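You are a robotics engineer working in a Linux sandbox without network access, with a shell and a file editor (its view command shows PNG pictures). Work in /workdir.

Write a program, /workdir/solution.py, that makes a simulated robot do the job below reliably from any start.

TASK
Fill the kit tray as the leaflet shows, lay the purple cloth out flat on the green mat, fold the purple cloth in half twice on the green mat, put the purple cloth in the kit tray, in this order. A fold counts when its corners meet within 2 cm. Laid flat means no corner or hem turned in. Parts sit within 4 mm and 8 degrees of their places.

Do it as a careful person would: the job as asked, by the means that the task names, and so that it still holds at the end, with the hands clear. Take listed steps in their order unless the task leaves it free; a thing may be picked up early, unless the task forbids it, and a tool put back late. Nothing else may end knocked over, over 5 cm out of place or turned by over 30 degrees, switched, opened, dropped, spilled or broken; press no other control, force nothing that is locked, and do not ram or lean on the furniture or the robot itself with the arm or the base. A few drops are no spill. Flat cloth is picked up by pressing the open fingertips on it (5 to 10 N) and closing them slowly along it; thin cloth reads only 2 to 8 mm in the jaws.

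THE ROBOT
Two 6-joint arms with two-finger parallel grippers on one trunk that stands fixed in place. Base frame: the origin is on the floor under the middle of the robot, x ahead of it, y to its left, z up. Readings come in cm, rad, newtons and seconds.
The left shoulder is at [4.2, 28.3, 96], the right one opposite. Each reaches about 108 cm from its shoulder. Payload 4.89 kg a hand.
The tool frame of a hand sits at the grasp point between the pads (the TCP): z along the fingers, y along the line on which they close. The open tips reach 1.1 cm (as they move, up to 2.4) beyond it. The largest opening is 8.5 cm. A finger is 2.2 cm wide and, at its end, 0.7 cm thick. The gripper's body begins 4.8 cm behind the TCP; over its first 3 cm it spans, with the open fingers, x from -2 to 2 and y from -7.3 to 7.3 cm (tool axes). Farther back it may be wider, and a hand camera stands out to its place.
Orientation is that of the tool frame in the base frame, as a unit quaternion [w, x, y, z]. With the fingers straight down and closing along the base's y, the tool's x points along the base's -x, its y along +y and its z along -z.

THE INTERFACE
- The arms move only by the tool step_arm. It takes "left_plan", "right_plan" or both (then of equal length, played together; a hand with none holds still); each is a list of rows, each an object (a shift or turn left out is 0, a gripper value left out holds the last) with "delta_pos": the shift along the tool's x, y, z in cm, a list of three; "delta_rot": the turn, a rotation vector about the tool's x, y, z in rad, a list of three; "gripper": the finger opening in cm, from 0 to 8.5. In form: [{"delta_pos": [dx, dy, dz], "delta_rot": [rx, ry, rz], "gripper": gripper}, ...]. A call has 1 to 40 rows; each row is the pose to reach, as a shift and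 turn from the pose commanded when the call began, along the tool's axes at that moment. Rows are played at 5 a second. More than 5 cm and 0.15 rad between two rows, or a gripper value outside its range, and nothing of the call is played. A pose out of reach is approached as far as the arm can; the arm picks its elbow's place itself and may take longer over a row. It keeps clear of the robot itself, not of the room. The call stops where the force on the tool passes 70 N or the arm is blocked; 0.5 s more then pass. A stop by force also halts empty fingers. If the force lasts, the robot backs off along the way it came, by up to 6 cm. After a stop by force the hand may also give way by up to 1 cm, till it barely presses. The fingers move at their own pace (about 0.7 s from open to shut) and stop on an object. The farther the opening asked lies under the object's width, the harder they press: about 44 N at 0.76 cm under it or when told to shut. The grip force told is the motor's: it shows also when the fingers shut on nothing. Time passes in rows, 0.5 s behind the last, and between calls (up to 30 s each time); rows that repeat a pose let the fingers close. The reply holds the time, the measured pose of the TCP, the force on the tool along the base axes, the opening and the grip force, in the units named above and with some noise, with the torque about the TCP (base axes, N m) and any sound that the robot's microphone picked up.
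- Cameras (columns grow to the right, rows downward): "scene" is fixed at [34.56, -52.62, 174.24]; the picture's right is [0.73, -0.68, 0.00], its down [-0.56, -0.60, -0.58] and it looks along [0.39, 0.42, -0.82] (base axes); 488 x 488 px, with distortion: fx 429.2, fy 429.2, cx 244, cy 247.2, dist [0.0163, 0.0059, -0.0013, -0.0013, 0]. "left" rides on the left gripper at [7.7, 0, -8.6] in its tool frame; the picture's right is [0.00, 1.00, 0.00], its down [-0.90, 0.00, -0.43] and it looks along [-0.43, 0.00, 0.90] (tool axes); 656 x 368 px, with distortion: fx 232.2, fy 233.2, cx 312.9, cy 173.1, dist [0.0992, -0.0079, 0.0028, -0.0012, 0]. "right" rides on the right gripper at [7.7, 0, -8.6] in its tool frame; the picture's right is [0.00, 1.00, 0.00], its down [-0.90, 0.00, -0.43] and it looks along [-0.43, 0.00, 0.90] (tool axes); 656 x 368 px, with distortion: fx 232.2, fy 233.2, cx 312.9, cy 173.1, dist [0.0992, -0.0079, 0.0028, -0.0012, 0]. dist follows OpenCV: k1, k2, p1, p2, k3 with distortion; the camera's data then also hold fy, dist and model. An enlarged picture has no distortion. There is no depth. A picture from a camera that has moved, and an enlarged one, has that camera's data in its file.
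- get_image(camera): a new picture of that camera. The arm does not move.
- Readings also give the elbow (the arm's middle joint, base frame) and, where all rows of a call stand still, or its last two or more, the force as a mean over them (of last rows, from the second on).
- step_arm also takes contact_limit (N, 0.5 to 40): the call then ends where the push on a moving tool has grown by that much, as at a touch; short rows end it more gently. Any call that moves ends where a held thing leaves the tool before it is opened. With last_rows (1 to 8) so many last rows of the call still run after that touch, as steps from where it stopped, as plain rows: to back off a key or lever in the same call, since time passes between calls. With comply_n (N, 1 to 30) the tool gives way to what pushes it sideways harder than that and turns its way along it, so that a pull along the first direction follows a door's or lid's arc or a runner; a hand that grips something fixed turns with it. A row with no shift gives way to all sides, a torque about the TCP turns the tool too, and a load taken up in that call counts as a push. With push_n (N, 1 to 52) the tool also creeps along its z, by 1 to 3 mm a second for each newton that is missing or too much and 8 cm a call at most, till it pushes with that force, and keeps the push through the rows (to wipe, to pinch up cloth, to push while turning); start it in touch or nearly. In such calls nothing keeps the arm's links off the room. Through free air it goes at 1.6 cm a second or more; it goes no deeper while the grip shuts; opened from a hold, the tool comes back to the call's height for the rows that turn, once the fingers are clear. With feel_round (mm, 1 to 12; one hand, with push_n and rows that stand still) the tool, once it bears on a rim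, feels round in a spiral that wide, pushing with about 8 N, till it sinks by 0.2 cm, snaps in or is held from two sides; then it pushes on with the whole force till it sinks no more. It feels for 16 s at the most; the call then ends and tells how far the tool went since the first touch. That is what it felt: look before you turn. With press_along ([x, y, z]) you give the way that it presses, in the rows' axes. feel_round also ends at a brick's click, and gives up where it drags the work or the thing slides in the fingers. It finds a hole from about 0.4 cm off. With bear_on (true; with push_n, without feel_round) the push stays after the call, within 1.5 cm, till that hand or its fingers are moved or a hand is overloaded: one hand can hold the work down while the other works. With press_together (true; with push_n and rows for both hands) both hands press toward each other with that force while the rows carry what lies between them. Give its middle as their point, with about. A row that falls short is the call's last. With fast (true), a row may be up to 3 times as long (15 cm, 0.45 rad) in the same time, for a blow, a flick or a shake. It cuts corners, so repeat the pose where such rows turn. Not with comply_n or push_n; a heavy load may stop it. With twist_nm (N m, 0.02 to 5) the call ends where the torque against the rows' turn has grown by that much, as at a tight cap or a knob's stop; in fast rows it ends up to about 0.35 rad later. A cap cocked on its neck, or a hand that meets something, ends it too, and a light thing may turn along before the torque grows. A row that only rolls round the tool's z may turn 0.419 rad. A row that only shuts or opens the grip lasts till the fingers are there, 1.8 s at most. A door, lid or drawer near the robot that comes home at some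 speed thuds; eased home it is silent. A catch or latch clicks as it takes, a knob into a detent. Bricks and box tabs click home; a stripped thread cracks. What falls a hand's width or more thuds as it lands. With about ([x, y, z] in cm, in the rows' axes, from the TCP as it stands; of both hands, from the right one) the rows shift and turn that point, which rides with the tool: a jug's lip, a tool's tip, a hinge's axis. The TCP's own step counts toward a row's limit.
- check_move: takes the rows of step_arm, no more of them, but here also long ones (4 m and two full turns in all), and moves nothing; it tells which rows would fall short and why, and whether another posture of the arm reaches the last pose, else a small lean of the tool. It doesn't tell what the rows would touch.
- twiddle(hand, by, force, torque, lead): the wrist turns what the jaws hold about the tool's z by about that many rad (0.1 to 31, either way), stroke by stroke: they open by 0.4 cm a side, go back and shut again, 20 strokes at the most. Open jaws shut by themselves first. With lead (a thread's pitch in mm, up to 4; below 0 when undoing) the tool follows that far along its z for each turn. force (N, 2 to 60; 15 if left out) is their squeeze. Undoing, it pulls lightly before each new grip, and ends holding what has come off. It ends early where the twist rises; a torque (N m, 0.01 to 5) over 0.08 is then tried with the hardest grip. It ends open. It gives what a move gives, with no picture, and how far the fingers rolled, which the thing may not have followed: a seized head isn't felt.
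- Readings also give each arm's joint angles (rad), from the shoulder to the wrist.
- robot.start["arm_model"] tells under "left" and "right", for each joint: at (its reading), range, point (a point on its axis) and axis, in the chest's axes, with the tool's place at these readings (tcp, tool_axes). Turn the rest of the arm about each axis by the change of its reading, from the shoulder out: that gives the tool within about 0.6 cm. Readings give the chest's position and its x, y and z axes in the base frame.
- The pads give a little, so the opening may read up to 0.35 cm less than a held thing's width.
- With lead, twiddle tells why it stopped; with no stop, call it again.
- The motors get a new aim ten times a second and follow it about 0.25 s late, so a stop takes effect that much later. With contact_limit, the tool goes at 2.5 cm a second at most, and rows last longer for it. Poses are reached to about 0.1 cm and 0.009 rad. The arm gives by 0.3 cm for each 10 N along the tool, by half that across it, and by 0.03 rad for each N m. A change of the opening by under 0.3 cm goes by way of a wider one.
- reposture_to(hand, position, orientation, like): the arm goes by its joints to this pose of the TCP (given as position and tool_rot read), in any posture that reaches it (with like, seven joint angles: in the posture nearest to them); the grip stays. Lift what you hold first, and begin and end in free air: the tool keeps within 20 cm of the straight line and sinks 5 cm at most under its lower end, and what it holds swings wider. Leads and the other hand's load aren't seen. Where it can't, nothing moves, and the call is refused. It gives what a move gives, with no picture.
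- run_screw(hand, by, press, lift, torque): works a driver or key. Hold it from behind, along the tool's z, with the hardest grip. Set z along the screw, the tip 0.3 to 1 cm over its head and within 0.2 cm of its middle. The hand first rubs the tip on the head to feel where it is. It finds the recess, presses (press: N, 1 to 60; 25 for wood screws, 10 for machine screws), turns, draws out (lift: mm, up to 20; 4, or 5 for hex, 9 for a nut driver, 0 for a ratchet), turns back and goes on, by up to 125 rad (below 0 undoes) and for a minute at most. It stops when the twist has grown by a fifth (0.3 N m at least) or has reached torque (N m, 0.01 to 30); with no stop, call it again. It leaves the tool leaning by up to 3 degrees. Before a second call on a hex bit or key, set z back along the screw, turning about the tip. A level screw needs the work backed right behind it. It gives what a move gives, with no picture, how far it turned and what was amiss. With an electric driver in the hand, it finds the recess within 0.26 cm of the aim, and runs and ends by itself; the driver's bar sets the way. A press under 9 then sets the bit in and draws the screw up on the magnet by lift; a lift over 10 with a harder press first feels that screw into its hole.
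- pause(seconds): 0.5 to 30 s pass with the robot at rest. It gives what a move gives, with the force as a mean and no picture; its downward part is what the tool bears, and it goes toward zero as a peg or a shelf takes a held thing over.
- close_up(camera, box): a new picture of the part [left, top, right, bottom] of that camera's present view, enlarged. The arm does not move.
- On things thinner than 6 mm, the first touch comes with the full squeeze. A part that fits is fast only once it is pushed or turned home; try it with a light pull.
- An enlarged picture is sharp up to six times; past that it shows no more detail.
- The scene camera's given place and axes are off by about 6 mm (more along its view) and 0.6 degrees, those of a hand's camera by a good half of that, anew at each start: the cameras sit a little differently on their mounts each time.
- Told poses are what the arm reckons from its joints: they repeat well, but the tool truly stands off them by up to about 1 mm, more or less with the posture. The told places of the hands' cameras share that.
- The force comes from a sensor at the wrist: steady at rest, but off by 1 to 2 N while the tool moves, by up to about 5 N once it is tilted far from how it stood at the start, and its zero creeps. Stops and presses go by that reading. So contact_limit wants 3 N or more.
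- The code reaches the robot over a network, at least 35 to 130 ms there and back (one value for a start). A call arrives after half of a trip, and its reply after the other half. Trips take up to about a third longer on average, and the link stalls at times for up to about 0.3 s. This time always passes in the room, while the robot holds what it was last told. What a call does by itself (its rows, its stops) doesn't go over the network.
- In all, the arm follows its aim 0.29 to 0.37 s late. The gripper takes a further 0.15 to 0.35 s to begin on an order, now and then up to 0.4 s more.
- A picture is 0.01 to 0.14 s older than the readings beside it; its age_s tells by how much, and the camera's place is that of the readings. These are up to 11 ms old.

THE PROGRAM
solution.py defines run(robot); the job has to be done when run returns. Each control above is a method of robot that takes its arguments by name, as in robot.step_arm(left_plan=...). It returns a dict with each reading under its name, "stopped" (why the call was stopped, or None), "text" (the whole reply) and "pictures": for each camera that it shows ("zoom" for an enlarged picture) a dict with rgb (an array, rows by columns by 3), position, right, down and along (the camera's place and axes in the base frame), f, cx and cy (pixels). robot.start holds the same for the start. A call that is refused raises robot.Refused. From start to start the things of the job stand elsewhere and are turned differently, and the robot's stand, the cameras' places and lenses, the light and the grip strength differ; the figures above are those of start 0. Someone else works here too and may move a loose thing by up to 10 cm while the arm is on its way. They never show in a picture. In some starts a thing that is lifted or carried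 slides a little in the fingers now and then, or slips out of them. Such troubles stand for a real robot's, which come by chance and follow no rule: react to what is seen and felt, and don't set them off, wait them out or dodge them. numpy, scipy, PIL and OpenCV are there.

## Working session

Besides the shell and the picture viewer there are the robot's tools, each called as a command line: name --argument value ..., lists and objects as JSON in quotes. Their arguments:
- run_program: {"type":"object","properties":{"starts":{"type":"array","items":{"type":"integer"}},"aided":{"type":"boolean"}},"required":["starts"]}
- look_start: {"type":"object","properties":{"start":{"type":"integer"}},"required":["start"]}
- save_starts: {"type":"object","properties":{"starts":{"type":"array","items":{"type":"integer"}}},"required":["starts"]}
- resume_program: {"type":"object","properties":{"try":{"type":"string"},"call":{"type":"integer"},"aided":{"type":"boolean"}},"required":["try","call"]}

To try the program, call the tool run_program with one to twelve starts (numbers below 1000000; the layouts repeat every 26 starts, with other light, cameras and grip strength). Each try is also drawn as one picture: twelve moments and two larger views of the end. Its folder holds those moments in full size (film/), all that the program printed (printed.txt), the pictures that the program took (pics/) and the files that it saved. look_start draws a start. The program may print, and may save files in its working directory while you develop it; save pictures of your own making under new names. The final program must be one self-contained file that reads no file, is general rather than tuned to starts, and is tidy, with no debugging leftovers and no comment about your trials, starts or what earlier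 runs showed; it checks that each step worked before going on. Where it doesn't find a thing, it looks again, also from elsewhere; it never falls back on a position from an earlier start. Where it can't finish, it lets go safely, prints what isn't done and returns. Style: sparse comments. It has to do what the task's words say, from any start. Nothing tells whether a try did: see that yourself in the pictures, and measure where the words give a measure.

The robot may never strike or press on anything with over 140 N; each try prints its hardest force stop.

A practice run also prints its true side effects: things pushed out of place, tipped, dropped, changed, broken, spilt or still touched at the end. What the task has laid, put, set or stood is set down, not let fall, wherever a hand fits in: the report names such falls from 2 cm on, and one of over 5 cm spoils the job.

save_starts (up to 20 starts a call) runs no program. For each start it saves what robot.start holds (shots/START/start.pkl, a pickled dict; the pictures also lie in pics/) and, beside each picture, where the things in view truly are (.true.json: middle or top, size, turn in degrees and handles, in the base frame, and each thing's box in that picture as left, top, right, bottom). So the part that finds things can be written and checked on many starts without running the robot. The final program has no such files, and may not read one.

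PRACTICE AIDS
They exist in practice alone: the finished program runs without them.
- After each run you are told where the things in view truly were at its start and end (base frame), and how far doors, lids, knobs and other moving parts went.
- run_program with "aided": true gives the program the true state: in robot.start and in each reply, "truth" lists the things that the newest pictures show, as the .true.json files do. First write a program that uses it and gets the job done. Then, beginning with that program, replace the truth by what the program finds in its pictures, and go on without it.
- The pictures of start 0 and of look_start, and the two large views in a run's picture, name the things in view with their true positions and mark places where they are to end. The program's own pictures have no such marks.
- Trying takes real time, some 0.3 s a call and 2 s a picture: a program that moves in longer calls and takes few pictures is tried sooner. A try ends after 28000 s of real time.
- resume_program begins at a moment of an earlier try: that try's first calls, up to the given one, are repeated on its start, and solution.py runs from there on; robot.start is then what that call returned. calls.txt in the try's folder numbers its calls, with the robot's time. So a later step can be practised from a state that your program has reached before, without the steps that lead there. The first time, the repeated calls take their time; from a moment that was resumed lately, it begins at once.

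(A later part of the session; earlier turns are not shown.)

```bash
        self.bring(name, place, top - place.foot[2], speed=16)

    def release(self, name):
        self.open(SIZES[name][1] + 1.4)
        self.go(at(self.pose()[0], self.level + 15), speed=12)

    def set_down(self, name, place):
        self.bring_over(name, place)
        if name == "block":
            self.look_at_held(name)
        if not self.bring(name, place, 2.5, speed=12, contact_limit=4):
            self.bring(name, place, -1.5, speed=2, contact_limit=3)
        say(self.body, 'set down', np.round(self.carried().foot, 2), hands=['right'])  #DBG
        self.places[name] = place
        self.release(name)

    def feel_in(self, name, place, force):
        """Feel round for the opening on whose rim the held thing stands; gives its height over its place."""
        self.body.step(right_plan=[{}] * 3, push_n=force, feel_round=4)
        say(self.body, 'felt', np.round(place.local(self.carried().foot), 2), hands=['right'])  #DBG
        if not self.holds(name):
            raise Slipped
        return place.local(self.carried().foot)[2]

    def insert_block(self):
        slot = self.target("block")
        self.bring_over("block", slot)
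        self.bring("block", slot, 5.0, speed=10, contact_limit=4)
        self.look_at_held("block")
        tray = fit_tray(self.body.picture("right"), self.places["tray"], self.mat, (0.5,))
        say(self.body, 'check', versus(self.body, 'tray', tray), hands=[])  #DBG
        self.bring("block", slot, 4.2, speed=6)
        self.bring("block", slot, 4.0)
        lowest = max(TRAY_SIZE[2] - FLOOR + 2.1 - self.in_hand[0][2], -0.3)
        self.bring("block", slot, lowest, speed=2, contact_limit=4)
        height = slot.local(self.carried().foot)[2]
        say(self.body, 'lowered', round(height, 2), hands=['right'])  #DBG
        return height < 1.6 or self.feel_in("block", slot, 8) < 1.6

    def hole_for(self, name):
        """The part's hole, turned so that the fingers close across the block."""
        hole = self.target(name)
        along = self.reach.bearing(hole.foot) + wrap(hole.yaw - self.reach.bearing(hole.foot), np.pi)
        return Place(hole.foot, hole.axes @ turn((self.carried().yaw + along - pose_angles(self.pose()[1])[0] - hole.yaw) * UP))

    def insert_part(self, name):
        hole = self.hole_for(name)
        self.bring_over(name, hole)
        self.bring(name, hole, HOLE_DEPTH + 2.8, speed=10, contact_limit=4)
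        camera = self.look_at_held(name, hole(box_corners(np.array([8, 8, HOLE_DEPTH]))[4:]))
        block = fit_block([camera], self.places["block"], self.loose(), (1, 1, 0, 0, 0, 0.01), (0.4, 0.2, 0.08))
        say(self.body, 'hole', versus(self.body, 'block', block), np.round(block.foot - self.places['block'].foot, 2), hands=[])  #DBG
        if block.support < 0.15:
            return False
        self.places["block"] = block
        hole = self.hole_for(name)
        self.bring(name, hole, HOLE_DEPTH + 1.3, speed=6, contact_limit=4)
        self.bring(name, hole, HOLE_DEPTH + 1.1, contact_limit=4)
        self.bring(name, hole, -0.8, speed=2, contact_limit=4)
        height = hole.local(self.carried().foot)[2]
        say(self.body, 'lowered', round(height, 2), hands=['right'])  #DBG
        return height < 0.6 or self.feel_in(name, hole, 10) < 1.3

    def confirm(self, name):
        """Whether the pictures show a thing in its place in the tray."""
        self.places[name] = target = self.target(name)
        if name in PARTS:
            camera = self.body.close_up("right", target(box_corners(SIZES[name] + 2)))
            say(self.body, 'confirm', shows_part(camera, target, name), versus(self.body, name, target), hands=[])  #DBG
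            return shows_part(camera, target, name)
        cameras = []
        for side in (-7, 7):
            self.hover(target.foot + side * heading(self.reach.bearing(target.foot) + np.pi / 2), 22)
            cameras.append(self.body.close_up("right", target(box_corners(BLOCK_SIZE + 2))))
        self.places[name] = place = fit_block(cameras, target, loose=(1, 1, 0.5, 0, 0, 0.1), spans=(0.5, 0.25, 0.1), outer=False)
        say(self.body, 'confirm', versus(self.body, name, place), np.round(target.local(place.foot), 2), hands=[])  #DBG
        return place.support > 0.5 and np.abs(target.local(place.foot)).max() < 0.6

    def pack(self, name):
        for _ in range(10):
            place = self.locate(name, self.loose())
            grip, stage = self.direct_grip(name, place), None
            if grip is None:
                grip, stage = self.staging(name, place)
            try:
                if not self.pick(name, grip):
                    continue
                if stage is not None:
                    self.set_down(name, stage)
                elif self.insert_block() if name == "block" else self.insert_part(name):
                    self.release(name)
                    if self.confirm(name):
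                        return self.packed.append(name)
                else:
                    self.set_down(name, Place(*moved_with(self.carried().foot, self.carried().axes, Place(*self.pose()), Place(grip.position, grip.rot))))
                    self.ready_tray()
            except Slipped:
                self.fallen.add(name)
                del self.places[name]
                self.rise()
                self.body.robot.pause(seconds=2)
        raise Stuck(f"the {TITLES[name]} is not in its place")

    def fill(self):
        self.search(["tray", *self.loose()])
        self.ready_tray()
        self.pack("block")
        while self.loose():
            if any(name not in self.places for name in self.loose()):
                self.search(self.loose())
            self.pack(min(self.loose(), key=lambda name: min([grip.cost for grip in self.grips(name, self.places[name])] + [50]) if name in self.places else 99))

    def ready_tray(self):
        """Find the tray, and pull it nearer if its holes would lie beyond the upright hand's reach."""
        tray = self.locate("tray", self.loose())
        for shift in sorted((np.array([x, y, 0]) for x in np.arange(-18, 0.1) for y in np.arange(-10, 4.1)), key=np.linalg.norm):
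            if all(self.reach.allows(tray([x, SLOT, 13.5]) + shift, down_pose(), 1.5 if shift.any() else 0.3) for x in (-7.6, 7.82)):
                outline = placed(thing_shape("tray"), tray.foot + shift, tray.axes)
                if not shift.any():
                    return
                if outline[:, 0].min() > self.edge - 3 and self.room(outline, ["tray", *self.packed]) > 1.5:
                    return self.move_tray(tray.changed(shift))
        raise Stuck("the tray is out of reach")

    def tray_stations(self, tray, goal, outward):
        """(place, lift) on the tray's way; to get on to the mat, the wall facing outward leads with a corner and is lifted."""
        stations = [(resting(goal, self.mat), 0.0)]
        if overlap(tray, self.mat) > 1 or overlap(goal, self.mat) < -1:
            return stations
        for swing in (0, 0.25, -0.25):
            entry = Place(goal.foot, tray.yaw + swing)
            corners = box_corners(TRAY_SIZE)[:4]
            ahead, own = entry(corners)[:, 1], corners @ heading(outward) > 0
            if ahead[own].max() > ahead[~own].max() + 4.2:
                entry = entry.changed([0, -max(overlap(entry, self.mat) - 2.5, 0), 0])
                return [(tray, 1.2), (entry, 1.2), (resting(entry, self.mat), 0.0)] + stations
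        return None

    def wall_grip(self, tray, goal):
        """The best grip on a wall of the tray's large compartment, and the hand's poses from there to the goal."""
        walls = [((x, 0.11 - TRAY_SIZE[1] / 2), -np.pi / 2) for x in (0, -4, 4, -8, 8)]
        walls += [((side * (TRAY_SIZE[0] / 2 - 0.11), y), np.pi * (side < 0)) for side in (1, -1) for y in (2, -2, -6, -10)]
        found, way = [], unit(goal.foot - tray.foot)
        for point, outward in walls:
            stations = self.tray_stations(tray, goal, outward)
            for yaw in wrap(tray.yaw + outward + np.array([1, -1]) * np.pi / 2) if stations else ():
                for lean in (0, 0.15, 0.3):
                    rot = down_pose(yaw, lean, yaw + np.pi * (np.cos(yaw - self.reach.bearing(tray.foot)) < 0))
                    position = tray([*point, WALL_GRIP - TIP]) - TIP * rot[:, 2]
                    poses = [(position, rot)] + [moved_with(position, rot, tray, place.changed(lift * UP)) for place, lift in stations]
                    room = min(self.hand_room(position, rot, 2.6, ["tray"]), self.hand_room(*poses[-1], 2.6, ["tray", *self.packed]))
                    if room > 0.5 and all(self.reaches(*pose) for pose in poses):
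                        lever = abs(np.cross(position - tray([0, 2, 0]), way)[2])
                        found.append((0.05 * lever - way @ heading(tray.yaw + outward) + 0.1 * abs(yaw) + 3 * lean + max(2 - room, 0), poses))
                        break
        if not found:
            raise Stuck("no wall of the tray can be taken")
        return min(found, key=lambda grip: grip[0])[1]

    def move_tray(self, goal):
        """Take the tray by a wall and slide it to a place on the table."""
        for _ in range(5):
            tray = self.places["tray"]
            if np.linalg.norm(goal.foot - tray.foot) < 1.2 and abs(wrap(goal.yaw - tray.yaw)) < 0.12:
                return
            (position, rot), *poses = self.wall_grip(tray, goal)
            say(self.body, 'wall', np.round(tray.local(position), 1), round(np.degrees(pose_angles(rot)[0])), len(poses), hands=[])  #DBG
            self.go(at(position, self.level + 20), rot, 2.6, speed=24)
            self.go(position + 11 * UP)
            if not self.go(position, contact_limit=4):
                self.open(0)
                say(self.body, 'wall gripped', hands=['right'])  #DBG
                if self.body.opening("right") > 0.1:
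                    self.home = self.home or tray
                    self.body.move({"right": [(*pose, None) for pose in poses]}, speed=2.5, contact_limit=15)
                    say(self.body, 'wall moved', hands=['right'])  #DBG
                    self.note("tray", resting(Place(*moved_with(tray.foot, tray.axes, Place(position, rot), Place(*self.pose()))), self.mat))
                self.open(2.6)
            self.locate("tray")
        raise Stuck("the tray could not be moved")

    def aside(self, tray):
        corners = tray(box_corners(TRAY_SIZE)) - tray.foot
        return Place([self.edge + 3 - corners[:, 0].min(), min(self.mat.foot[1] - 32, -22) - corners[:, 1].max(), self.level], tray.yaw)

    def clear_mat(self):
        """Slide the tray aside so that the cloth has room."""
        self.move_tray(self.aside(self.locate("tray")))

    def put_tray_back(self):
        self.locate("tray")
        self.move_tray(self.home or self.places["tray"])
E
cat > ../tmp/plan.py <<'E'
import sys,pickle,time; sys.path.insert(0,'/workdir/tmp')
from load import *
g=load_src('base','dbg','see','find','kit'); globals().update(g)
np.set_printoptions(precision=1,suppress=True,linewidth=170)
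def layout(s):
    T={}
    for f in glob.glob(f'shots/{s}/pics/*.true.json'):
        for x in json.load(open(f))['things']: T[x['name']+('_top' if 'top' in x else '')]=x
    st=pickle.load(open(f'shots/{s}/start.pkl','rb'))
    b=Body(SimpleNamespace(start=st)); m=np.array(T['green mat_top']['top'])
    k=Kit(b,Place(m-[0,0,.2]),m[0]-20.5)
    for n,full in NAMES.items(): k.places[n]=Place(at(T[full]['centre'],74),np.radians(T[full]['yaw']) if n in('tray','block') else 0.0)
    k.places['tray']=resting(k.places['tray'],k.mat)
    def mv(goal):
        tray=k.places['tray']; p=k.wall_grip(tray,goal); out.append(f"tray{(goal.foot-tray.foot)[:2]} wall{tray.local(p[0][0])[:2]} lean{np.degrees(np.arccos(-p[0][1][2,2])):.0f} n{len(p)}"+(f" sw{np.degrees(pose_angles(p[2][1])[0]-pose_angles(p[0][1])[0]):.0f}" if len(p)>2 else '')); k.note('tray',resting(goal,k.mat))
    k.move_tray=mv; k.locate=lambda n,o=():k.places[n]
    return k
def pack(k,n):
    for _ in range(3):
        g=k.direct_grip(n,k.places[n])
        if g: 
            if g.cost>0: out.append(f'{n}:{g.cost:.1f}')
            break
        g,st=k.staging(n,k.places[n]); out.append(f"{n} stage{(st.foot-k.places[n].foot)[:2]} {np.degrees(wrap(st.yaw-k.places[n].yaw)):.0f}° lean{np.degrees(g.lean):.0f} c{g.cost:.1f}"); k.places[n]=st
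    k.places[n]=k.target(n); k.packed.append(n)
if __name__=='__main__':
  for s in range(26):
    out=[]; k=layout(s); t=time.time(); home=k.places['tray']
    try:
        k.ready_tray(); pack(k,'block')
        while k.loose(): pack(k,min(k.loose(), key=lambda name: min([grip.cost for grip in k.grips(name, k.places[name])] + [50])))
        k.clear_mat(); k.move_tray(home)
    except Stuck as e: out.append('STUCK '+str(e))
    print(s,' | '.join(out),round(time.time()-t,1))
E
cd ..; python3 tmp/plan.py
```

```text
0 tray[-5.  0.] wall[  0.  -13.9] lean0 n2 | block:0.9 | tray[  0.1 -13.4] wall[10.7  2. ] lean0 n2 | tray[ 4.9 13.4] wall[-10.7   2. ] lean0 n2 0.2
1 green stage[-7.5  1.6] 0° lean14 c-0.0 | tray[ -3.9 -26.3] wall[-10.7  -2. ] lean0 n2 | tray[ 3.9 26.3] wall[10.7 -2. ] lean0 n5 sw0 0.6
2 tray[ -1.6 -26.5] wall[-10.7  -2. ] lean0 n2 | tray[ 1.6 26.5] wall[10.7 -2. ] lean0 n5 sw0 0.2
3 block stage[6.6 0.1] -34° lean0 c-1.0 | tray[ -2.5 -25.3] wall[10.7  2. ] lean0 n2 | tray[ 2.5 25.3] wall[ -4.  -13.9] lean0 n5 sw0 0.4
4 tray[ -4.6 -25.2] wall[10.7  2. ] lean0 n2 | tray[ 4.6 25.2] wall[ -4.  -13.9] lean0 n5 sw0 0.2
5 tray[ -0.4 -28.4] wall[-10.7  -2. ] lean0 n2 | tray[ 0.4 28.4] wall[10.7 -2. ] lean0 n5 sw0 0.2
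6 block stage[  0.2 -10.4] -69° lean0 c-0.2 | yellow stage[-2.4  3.9] 0° lean2 c-0.8 | tray[ -5.8 -22.1] wall[10.7  2. ] lean0 n2 | tray[ 5.8 22.1] wall[ -4.  -13.9] lean0 n5 sw0 0.5
7 green stage[-5.  -0.7] 0° lean7 c-0.5 | tray[ -5.1 -19.8] wall[-10.7  -2. ] lean0 n2 | tray[ 5.1 19.8] wall[10.7 -2. ] lean0 n5 sw0 0.5
8 tray[ -7.  -24.4] wall[-10.7  -5.3] lean17 n2 | tray[ 7.  24.4] wall[10.7 -2. ] lean0 n5 sw-0 0.2
9 block stage[-15.1   0.3] 34° lean11 c1.1 | tray[ -0.2 -26.1] wall[-10.7   2. ] lean0 n2 | tray[ 0.2 26.1] wall[  8.  -13.9] lean0 n5 sw-0 0.4
10 tray[-3. -2.] wall[  8.  -13.9] lean0 n2 | red stage[-3.1  0.3] 0° lean2 c-0.8 | tray[  0.2 -15.3] wall[10.7  2. ] lean0 n2 | tray[ 2.8 17.3] wall[-10.7   2. ] lean0 n5 sw0 0.5
11 tray[-5.  0.] wall[  8.  -13.9] lean0 n2 | tray[  3.9 -26.1] wall[10.7  2. ] lean0 n2 | tray[ 1.1 26.1] wall[-10.7  -6. ] lean0 n5 sw0 0.3
12 yellow stage[-5.  -0.5] 0° lean5 c-0.7 | tray[ -6.2 -18.9] wall[-10.7  -2. ] lean0 n2 | tray[ 6.2 18.9] wall[10.7  2.4] lean9 n5 sw0 0.4
13 tray[-8. -3.] wall[-10.7  -2. ] lean0 n2 | tray[ -4.2 -23.2] wall[ -4.  -13.9] lean0 n2 | tray[12.2 26.2] wall[-10.7 -10. ] lean0 n5 sw-14 0.3
14 red stage[-13.2   0. ] 0° lean25 c0.8 | tray[ -2.6 -23.5] wall[10.7  2. ] lean0 n2 | tray[ 2.6 23.5] wall[ -4.  -13.9] lean0 n5 sw-0 0.6
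15 red stage[-3.9  2.4] 0° lean5 c-0.7 | tray[ -4.1 -29.2] wall[-10.7   2. ] lean0 n2 | tray[ 4.1 29.2] wall[ 10.7 -10. ] lean0 n5 sw0 0.5
16 block:1.5 | tray[ -1.4 -25.3] wall[10.7  2. ] lean0 n2 | tray[ 1.4 25.3] wall[ -4.  -13.9] lean0 n5 sw0 0.2
17 green stage[-3.6 -4.5] 0° lean5 c-0.7 | tray[ -4.5 -19.1] wall[-10.7  -2. ] lean0 n2 | tray[ 4.5 19.1] wall[10.7  2. ] lean0 n5 sw0 0.5
18 tray[-5. -1.] wall[  8.  -13.9] lean0 n2 | yellow stage[-4.9 -0.6] 0° lean7 c-0.5 | tray[  5.2 -24.5] wall[10.7  2. ] lean0 n2 | tray[-0.2 25.5] wall[-10.7  -2. ] lean0 n5 sw0 0.5
19 block stage[  5.5 -22.5] 34° lean0 c-0.7 | block:0.1 | yellow stage[-16.9  -4.1] 0° lean30 c1.1 | tray[ -7.4 -19.5] wall[10.7  2. ] lean0 n2 | tray[ 7.4 19.5] wall[ -4.  -13.9] lean0 n5 sw0 0.8
20 tray[-9.  0.] wall[ -8.  -13.9] lean0 n2 | tray[  1.4 -23.5] wall[10.7 -2. ] lean0 n2 | tray[ 7.6 23.5] wall[-10.7   2. ] lean0 n5 sw-0 0.2
21 tray[ -2.6 -28.9] wall[-10.7  -2. ] lean0 n2 | tray[ 2.6 28.9] wall[10.7 -2. ] lean0 n5 sw0 0.2
22 tray[-8. -1.] wall[  8.  -13.9] lean0 n2 | red stage[-4.7 -0.3] 0° lean2 c-0.8 | tray[  3.4 -23.4] wall[10.7  2. ] lean0 n2 | tray[ 4.6 24.4] wall[-10.7  -2. ] lean0 n5 sw0 0.4
23 yellow stage[-7.   0.2] 0° lean11 c-0.2 | tray[ -5.7 -36.4] wall[-10.7   2.3] lean9 n2 | tray[ 5.7 36.4] wall[10.7 -6. ] lean0 n5 sw0 0.5
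24 STUCK the tray is out of reach 0.1
25 block stage[  4.9 -18.3] 34° lean0 c-1.0 | tray[ -4.8 -19.7] wall[10.7  2. ] lean0 n2 | tray[ 4.8 19.7] wall[ -0.  -13.9] lean0 n5 sw0 0.3
```

```bash
cd /workdir && ls && ls src src/old tmp && wc -l src/*.py && cat tmp/build.sh && cat src/base.py
```

```text
__pycache__
pics
runs
shots
solution.py
src
start0
tmp
src:
base.py
cloth_act.py
cloth_see.py
dbg.py
find.py
kit.py
old
see.py
t_explore.py
t_kit.py
t_leaf.py
t_side.py
t_slide.py
t_unfold.py

src/old:
cloth_act_v1.py
exp1.py
exp2.py
exp3.py
exp4.py
exp4b.py
exp4lib.py
exp5.py
exp6.py
exp7.py
expc.py
expc_lib.py

tmp:
a.png
build.sh
fix.pkl
load.py
log.txt
m0.png
m1.png
m2.png
mm.py
mont.py
ortho.py
plan.py
sheet.py
t1.py
t10.py
t11.py
t12.py
t13.py
t2.py
t3.py
t4.py
t5.py
t6.py
t7.py
t8.py
t9.py
var
  284 src/base.py
  397 src/cloth_act.py
   93 src/cloth_see.py
   69 src/dbg.py
  157 src/find.py
  487 src/kit.py
  222 src/see.py
   33 src/t_explore.py
   16 src/t_kit.py
   12 src/t_leaf.py
   20 src/t_side.py
   15 src/t_slide.py
   10 src/t_unfold.py
 1815 total
#!/bin/bash
cd /workdir/src; cat base.py dbg.py see.py find.py kit.py cloth_see.py cloth_act.py $(ls fold.py 2>/dev/null) $1 > ../solution.py; python3 -m py_compile ../solution.py
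from copy import copy
from types import SimpleNamespace

import numpy as np
import cv2
from scipy.ndimage import gaussian_filter1d, minimum_filter1d
from scipy.optimize import least_squares
from scipy.spatial.transform import Rotation

HANDS = ("left", "right")
TIP = 2.35
UP = np.array([0.0, 0.0, 1.0])
REST = {"left": np.array([56.0, 42.0, 104.0]), "right": np.array([56.0, -38.0, 104.0])}
OUTWARD = {"left": 1.0, "right": -1.0}
ARM_RADIUS = 4.5
HAND_SHAPE = np.array([[0, y, z, radius] for y, z, radius in ((1.8, 1.2, 1.3), (2.5, -1.5, 1.5), (3.5, -4.5, 2.2), (3.0, -7.5, 2.5)) for y in (y, -y)]
                      + [[0, 0, -11, 4.0], [7.9, 0, -9.5, 2.2], [5.5, 0, -13, 1.5], [-4.5, 0, -15, 2.3]])


def unit(v):
    v = np.asarray(v, float)
    return v / max(np.linalg.norm(v), 1e-9)


def turn(vector):
    return cv2.Rodrigues(np.asarray(vector, float))[0]


def turn_vector(matrix):
    return Rotation.from_matrix(matrix).as_rotvec()


def heading(angle):
    return np.array([np.cos(angle), np.sin(angle), 0.0])


def angle_of(vector):
    return np.arctan2(vector[1], vector[0])


def wrap(angle, period=2 * np.pi):
    return (angle + period / 2) % period - period / 2


def at(xy, z):
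    return np.array([xy[0], xy[1], z], float)


def down_pose(yaw=0.0, lean=0.0, toward=None):
    """Fingers down, the camera behind them as seen along yaw; the tips lean toward a heading."""
    toward = yaw if toward is None else toward
    return turn(-lean * heading(toward + np.pi / 2)) @ turn(yaw * UP) @ np.diag([-1.0, 1.0, -1.0])


def pose_angles(rot):
    """The yaw and the lean (a level rotation vector) of a tool orientation."""
    axis = np.cross(-UP, rot[:, 2])
    lean = unit(axis) * np.arctan2(np.linalg.norm(axis), -rot[2, 2])
    ahead = -(turn(-lean) @ rot)[:, 0]
    return np.arctan2(ahead[1], ahead[0]), lean


def blend(start, end):
    """Orientations between two, by the way that never winds the wrist through its back."""
    (yaw0, lean0), (yaw1, lean1) = pose_angles(start), pose_angles(end)
    size = abs(yaw1 - yaw0) + np.linalg.norm(lean1 - lean0)
    return size, lambda t: turn(lean0 + t * (lean1 - lean0)) @ down_pose(yaw0 + t * (yaw1 - yaw0))


def tip_offset(rot):
    """From the TCP to where the shut fingertips meet a level surface."""
    return rot @ np.array([-0.9 * np.tanh(rot[2, 0] / 0.12), -0.5 * np.tanh(rot[2, 1] / 0.12), TIP])


class Slipped(Exception):
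    """What a hand carried has left it, or the hand was stopped on its way."""


class Stuck(Exception):
    """A step of the job cannot be done."""


class Camera:
    def __init__(self, picture, gains=1.0):
        self.rgb = (picture["rgb"] * gains).astype(np.float32)
        self.position = np.array(picture["position"], float)
        self.axes = np.column_stack([picture["right"], picture["down"], picture["along"]]).astype(float)
        self.matrix = np.array([[picture["f"], 0, picture["cx"]], [0, picture.get("fy", picture["f"]), picture["cy"]], [0, 0, 1.0]])
        self.dist = np.array(picture.get("dist", np.zeros(5)), float)
        self.image = cv2.GaussianBlur(self.rgb, (0, 0), 0.8)

    def fixed(self, fix):
        """The same picture from a camera shifted and turned along its own axes."""
        camera = copy(self)
        camera.position, camera.axes = self.position + self.axes @ fix[:3], self.axes @ turn(fix[3:])
        return camera

    def project(self, points):
        local = (np.asarray(points, float) - self.position) @ self.axes
        depth = np.maximum(local[..., 2], 1e-3)
        x, y = local[..., 0] / depth, local[..., 1] / depth
        if self.dist.any():
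            k1, k2, p1, p2, k3 = self.dist
            r2 = np.minimum(x * x + y * y, 4.0)
            gain = 1 + r2 * (k1 + r2 * (k2 + r2 * k3))
            x, y = x * gain + 2 * p1 * x * y + p2 * (r2 + 2 * x * x), y * gain + p1 * (r2 + 2 * y * y) + 2 * p2 * x * y
        return np.stack([x * self.matrix[0, 0] + self.matrix[0, 2], y * self.matrix[1, 1] + self.matrix[1, 2]], -1)

    def rays(self, pixels):
        pixels = np.asarray(pixels, float)
        flat = cv2.undistortPoints(pixels.reshape(-1, 1, 2), self.matrix, self.dist).reshape(-1, 2)
        rays = np.column_stack([flat, np.ones(len(flat))]) @ self.axes.T
        return (rays / np.linalg.norm(rays, axis=1, keepdims=True)).reshape(pixels.shape[:-1] + (3,))

    def on_level(self, pixels, z):
        rays = self.rays(pixels)
        return self.position + rays * ((z - self.position[2]) / np.minimum(rays[..., 2:], -1e-3))


class Reach:
    """Where an arm's links lie and what it reaches with its elbow up, from the arm's model."""

    def __init__(self, model, chest):
        points = np.array(model["point"]) + chest
        across = np.array(model["axis"][1])
        flat = points - np.outer((points - points[0]) @ across, across)
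        wrist = points[5] + np.dot(points[6] - points[5], model["axis"][5]) * np.array(model["axis"][5])
        self.base = points[0]
        self.offset = (wrist - self.base) @ across
        self.upper, self.fore = np.linalg.norm(flat[3] - flat[1]), np.linalg.norm(flat[4] - flat[3])
        self.link = np.linalg.norm(wrist - points[5])
        self.hand = np.linalg.norm(np.array(model["tcp"]) + chest - wrist)

    def bearing(self, point):
        return np.arctan2(point[1] - self.base[1], point[0] - self.base[0])

    def joints(self, position, rot):
        """The arm's azimuth and its three wrist joints, from the hand inward."""
        wrist = position - self.hand * rot[:, 2]
        azimuth = self.bearing(wrist) - np.arcsin(self.offset / max(np.linalg.norm((wrist - self.base)[:2]), 20))
        across = heading(azimuth + np.pi / 2)
        middle = wrist - self.link * unit(np.cross(rot[:, 2], across))
        return azimuth, wrist, middle, middle - self.offset * across

    def allows(self, position, rot, spare=0.0):
        azimuth, _, _, inner = self.joints(position, rot)
        if abs(rot[:, 2] @ heading(azimuth + np.pi / 2)) > 0.9 or abs(wrap(pose_angles(rot)[0] - azimuth)) > 2.7:
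            return False
        return np.linalg.norm(inner - self.base) < self.upper + self.fore - 0.7 - spare

    def spheres(self, position, rot):
        """Rows of x, y, z and radius that cover the hand (first) and the arm up to the elbow."""
        azimuth, wrist, middle, inner = self.joints(position, rot)
        span = min(np.linalg.norm(inner - self.base), self.upper + self.fore - 1e-3)
        bend = np.arccos((self.upper ** 2 + span ** 2 - self.fore ** 2) / (2 * self.upper * span))
        elbow = self.base + self.upper * turn(-bend * heading(azimuth + np.pi / 2)) @ unit(inner - self.base)
        links = ((position - 14 * rot[:, 2], wrist - 3 * rot[:, 2], 4), (wrist, middle + 0.3 * (middle - wrist), 4), (middle, inner + 0.2 * (inner - middle), 5), (inner, elbow, 11))
        arm = np.vstack([np.linspace(first, last, count) for first, last, count in links])
        return np.vstack([np.column_stack([position + HAND_SHAPE[:, :3] @ rot.T, HAND_SHAPE[:, 3]]), np.column_stack([arm, np.full(len(arm), ARM_RADIUS)])])

    def leaning(self, position, yaw, toward=None, least=0.0, most=0.95, ahead=0.0, spare=0.0):
        """The most upright orientation that reaches position with the point so far ahead of the TCP."""
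        toward = self.bearing(position) if toward is None else toward
        for lean in np.arange(least, most, 0.03):
            rot = down_pose(yaw, lean, toward)
            if self.allows(position - ahead * rot[:, 2], rot, spare):
                return rot
        return None

    def nearest(self, position, rot):
        """The pose itself, or else leant about the fingertips until the arm reaches it."""
        tip, across = position + TIP * rot[:, 2], heading(self.bearing(position) + np.pi / 2)
        for lean in np.arange(0, 0.8, 0.01):
            leant = turn(-lean * across) @ rot
            if self.allows(tip - TIP * leant[:, 2], leant):
                return tip - TIP * leant[:, 2], leant
        return position, rot


def gap(first, second):
    return (np.linalg.norm(first[:, None, :3] - second[:, :3], axis=-1) - first[:, None, 3] - second[:, 3]).min()


class Body:
    def __init__(self, robot):
        self.robot = robot
        self.state = dict(robot.start)
        chest = np.array(self.state["chest position"])
        self.reach = {hand: Reach(robot.start["arm_model"][hand], chest) for hand in HANDS}
        self.last = None
        self.gains, self.fixes, self.mounts = {hand: np.ones(3) for hand in HANDS}, {hand: np.zeros(6) for hand in HANDS}, {}

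    def p(self, hand):
        return np.array(self.state[hand + "_position"], float)

    def r(self, hand):
        w, x, y, z = self.state[hand + "_tool_rot"]
        return Rotation.from_quat([x, y, z, w]).as_matrix()

    def force(self, hand):
        return np.array(self.state[hand + "_contact_force"], float)

    def opening(self, hand):
        return self.state[hand + "_opening"]

    def step(self, **arguments):
        reply = self.robot.step_arm(**arguments)
        self.state.update(reply)
        self.last = reply
        self.state["stopped"] = reply["stopped"] or next((line for line in reply["text"].splitlines() if "out of reach" in line), None)
        return self.state["stopped"]

    def even(self, paths):
        """The same paths with rows put in wherever a step is too long."""
        before = {hand: (self.p(hand), self.r(hand)) for hand in paths}
        evened = {hand: [] for hand in paths}
        for i in range(max(len(rows) for rows in paths.values())):
            ends = {hand: rows[min(i, len(rows) - 1)] for hand, rows in paths.items()}
            steps = {hand: (ends[hand][0] - before[hand][0], turn_vector(ends[hand][1] @ before[hand][1].T)) for hand in paths}
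            count = 1 + int(max(max(np.linalg.norm(shift) / 4.9, np.linalg.norm(twist) / 0.145) for shift, twist in steps.values()))
            for hand, (shift, twist) in steps.items():
                evened[hand] += [(before[hand][0] + shift * k / count, turn(twist * k / count) @ before[hand][1], ends[hand][2]) for k in range(1, count + 1)]
                before[hand] = ends[hand][:2]
        return evened

    def play(self, paths, **options):
        """paths: per hand, rows of (position, rotation, opening or None) in the base frame."""
        paths = self.even(paths)
        count = max(len(rows) for rows in paths.values())
        for first in range(0, count, 40):
            plans = {}
            for hand, rows in paths.items():
                p, r = self.p(hand), self.r(hand)
                plan = []
                for i in range(first, min(first + 40, count)):
                    position, rot, grip = rows[min(i, len(rows) - 1)]
                    row = {"delta_pos": (r.T @ (position - p)).tolist(), "delta_rot": turn_vector(r.T @ rot).tolist()}
                    if grip is not None:
                        row["gripper"] = float(grip)
                    plan.append(row)
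                plans[hand + "_plan"] = plan
            stopped = self.step(**plans, **options)
            if stopped:
                return stopped
        return None

    def move(self, goals, speed=20.0, **options):
        """goals: per hand, a list of (position, rotation, opening); None keeps a value."""
        paths = {hand: [] for hand in goals}
        now = {hand: (self.p(hand), self.r(hand)) for hand in goals}
        for leg in range(max(len(g) for g in goals.values())):
            ends, count = {}, 1
            for hand, legs in goals.items():
                position, rot, grip = legs[min(leg, len(legs) - 1)]
                position = now[hand][0] if position is None else np.asarray(position, float)
                rot = now[hand][1] if rot is None else rot
                size, between = blend(now[hand][1], rot)
                ends[hand] = position, rot, grip, between
                count = max(count, int(np.ceil(np.linalg.norm(position - now[hand][0]) * 5 / speed)), int(np.ceil(size / 0.12)))
            for hand, (position, rot, grip, between) in ends.items():
                p = now[hand][0]
                for i in range(1, count + 1):
                    paths[hand].append((*self.reach[hand].nearest(p + (position - p) * i / count, between(i / count)), grip))
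                now[hand] = position, rot
        return self.play(paths, **options)

    def go(self, hand, position=None, rot=None, grip=None, **options):
        return self.move({hand: [(position, rot, grip)]}, **options)

    def picture(self, hand):
        self.last = self.robot.get_image(camera=hand)
        camera = Camera(self.last["pictures"][hand], self.gains[hand])
        self.mounts[hand] = camera, self.p(hand), self.r(hand)
        return camera.fixed(self.fixes[hand])

    def close_up(self, hand, points, margin=10):
        """An enlarged picture of the part of the view that holds the points."""
        camera, position, rot = self.mounts[hand]
        pixels = camera.project(position + (np.asarray(points) - self.p(hand)) @ self.r(hand) @ rot.T)
        size = np.array(camera.rgb.shape[1::-1])
        low = np.clip(pixels.min(0) - margin, 0, size - 40)
        box = [*low, *np.clip(pixels.max(0) + margin, low + 40, size)]
        self.last = self.robot.close_up(camera=hand, box=[int(v) for v in box])
        return Camera(self.last["pictures"]["zoom"], self.gains[hand]).fixed(self.fixes[hand])
```

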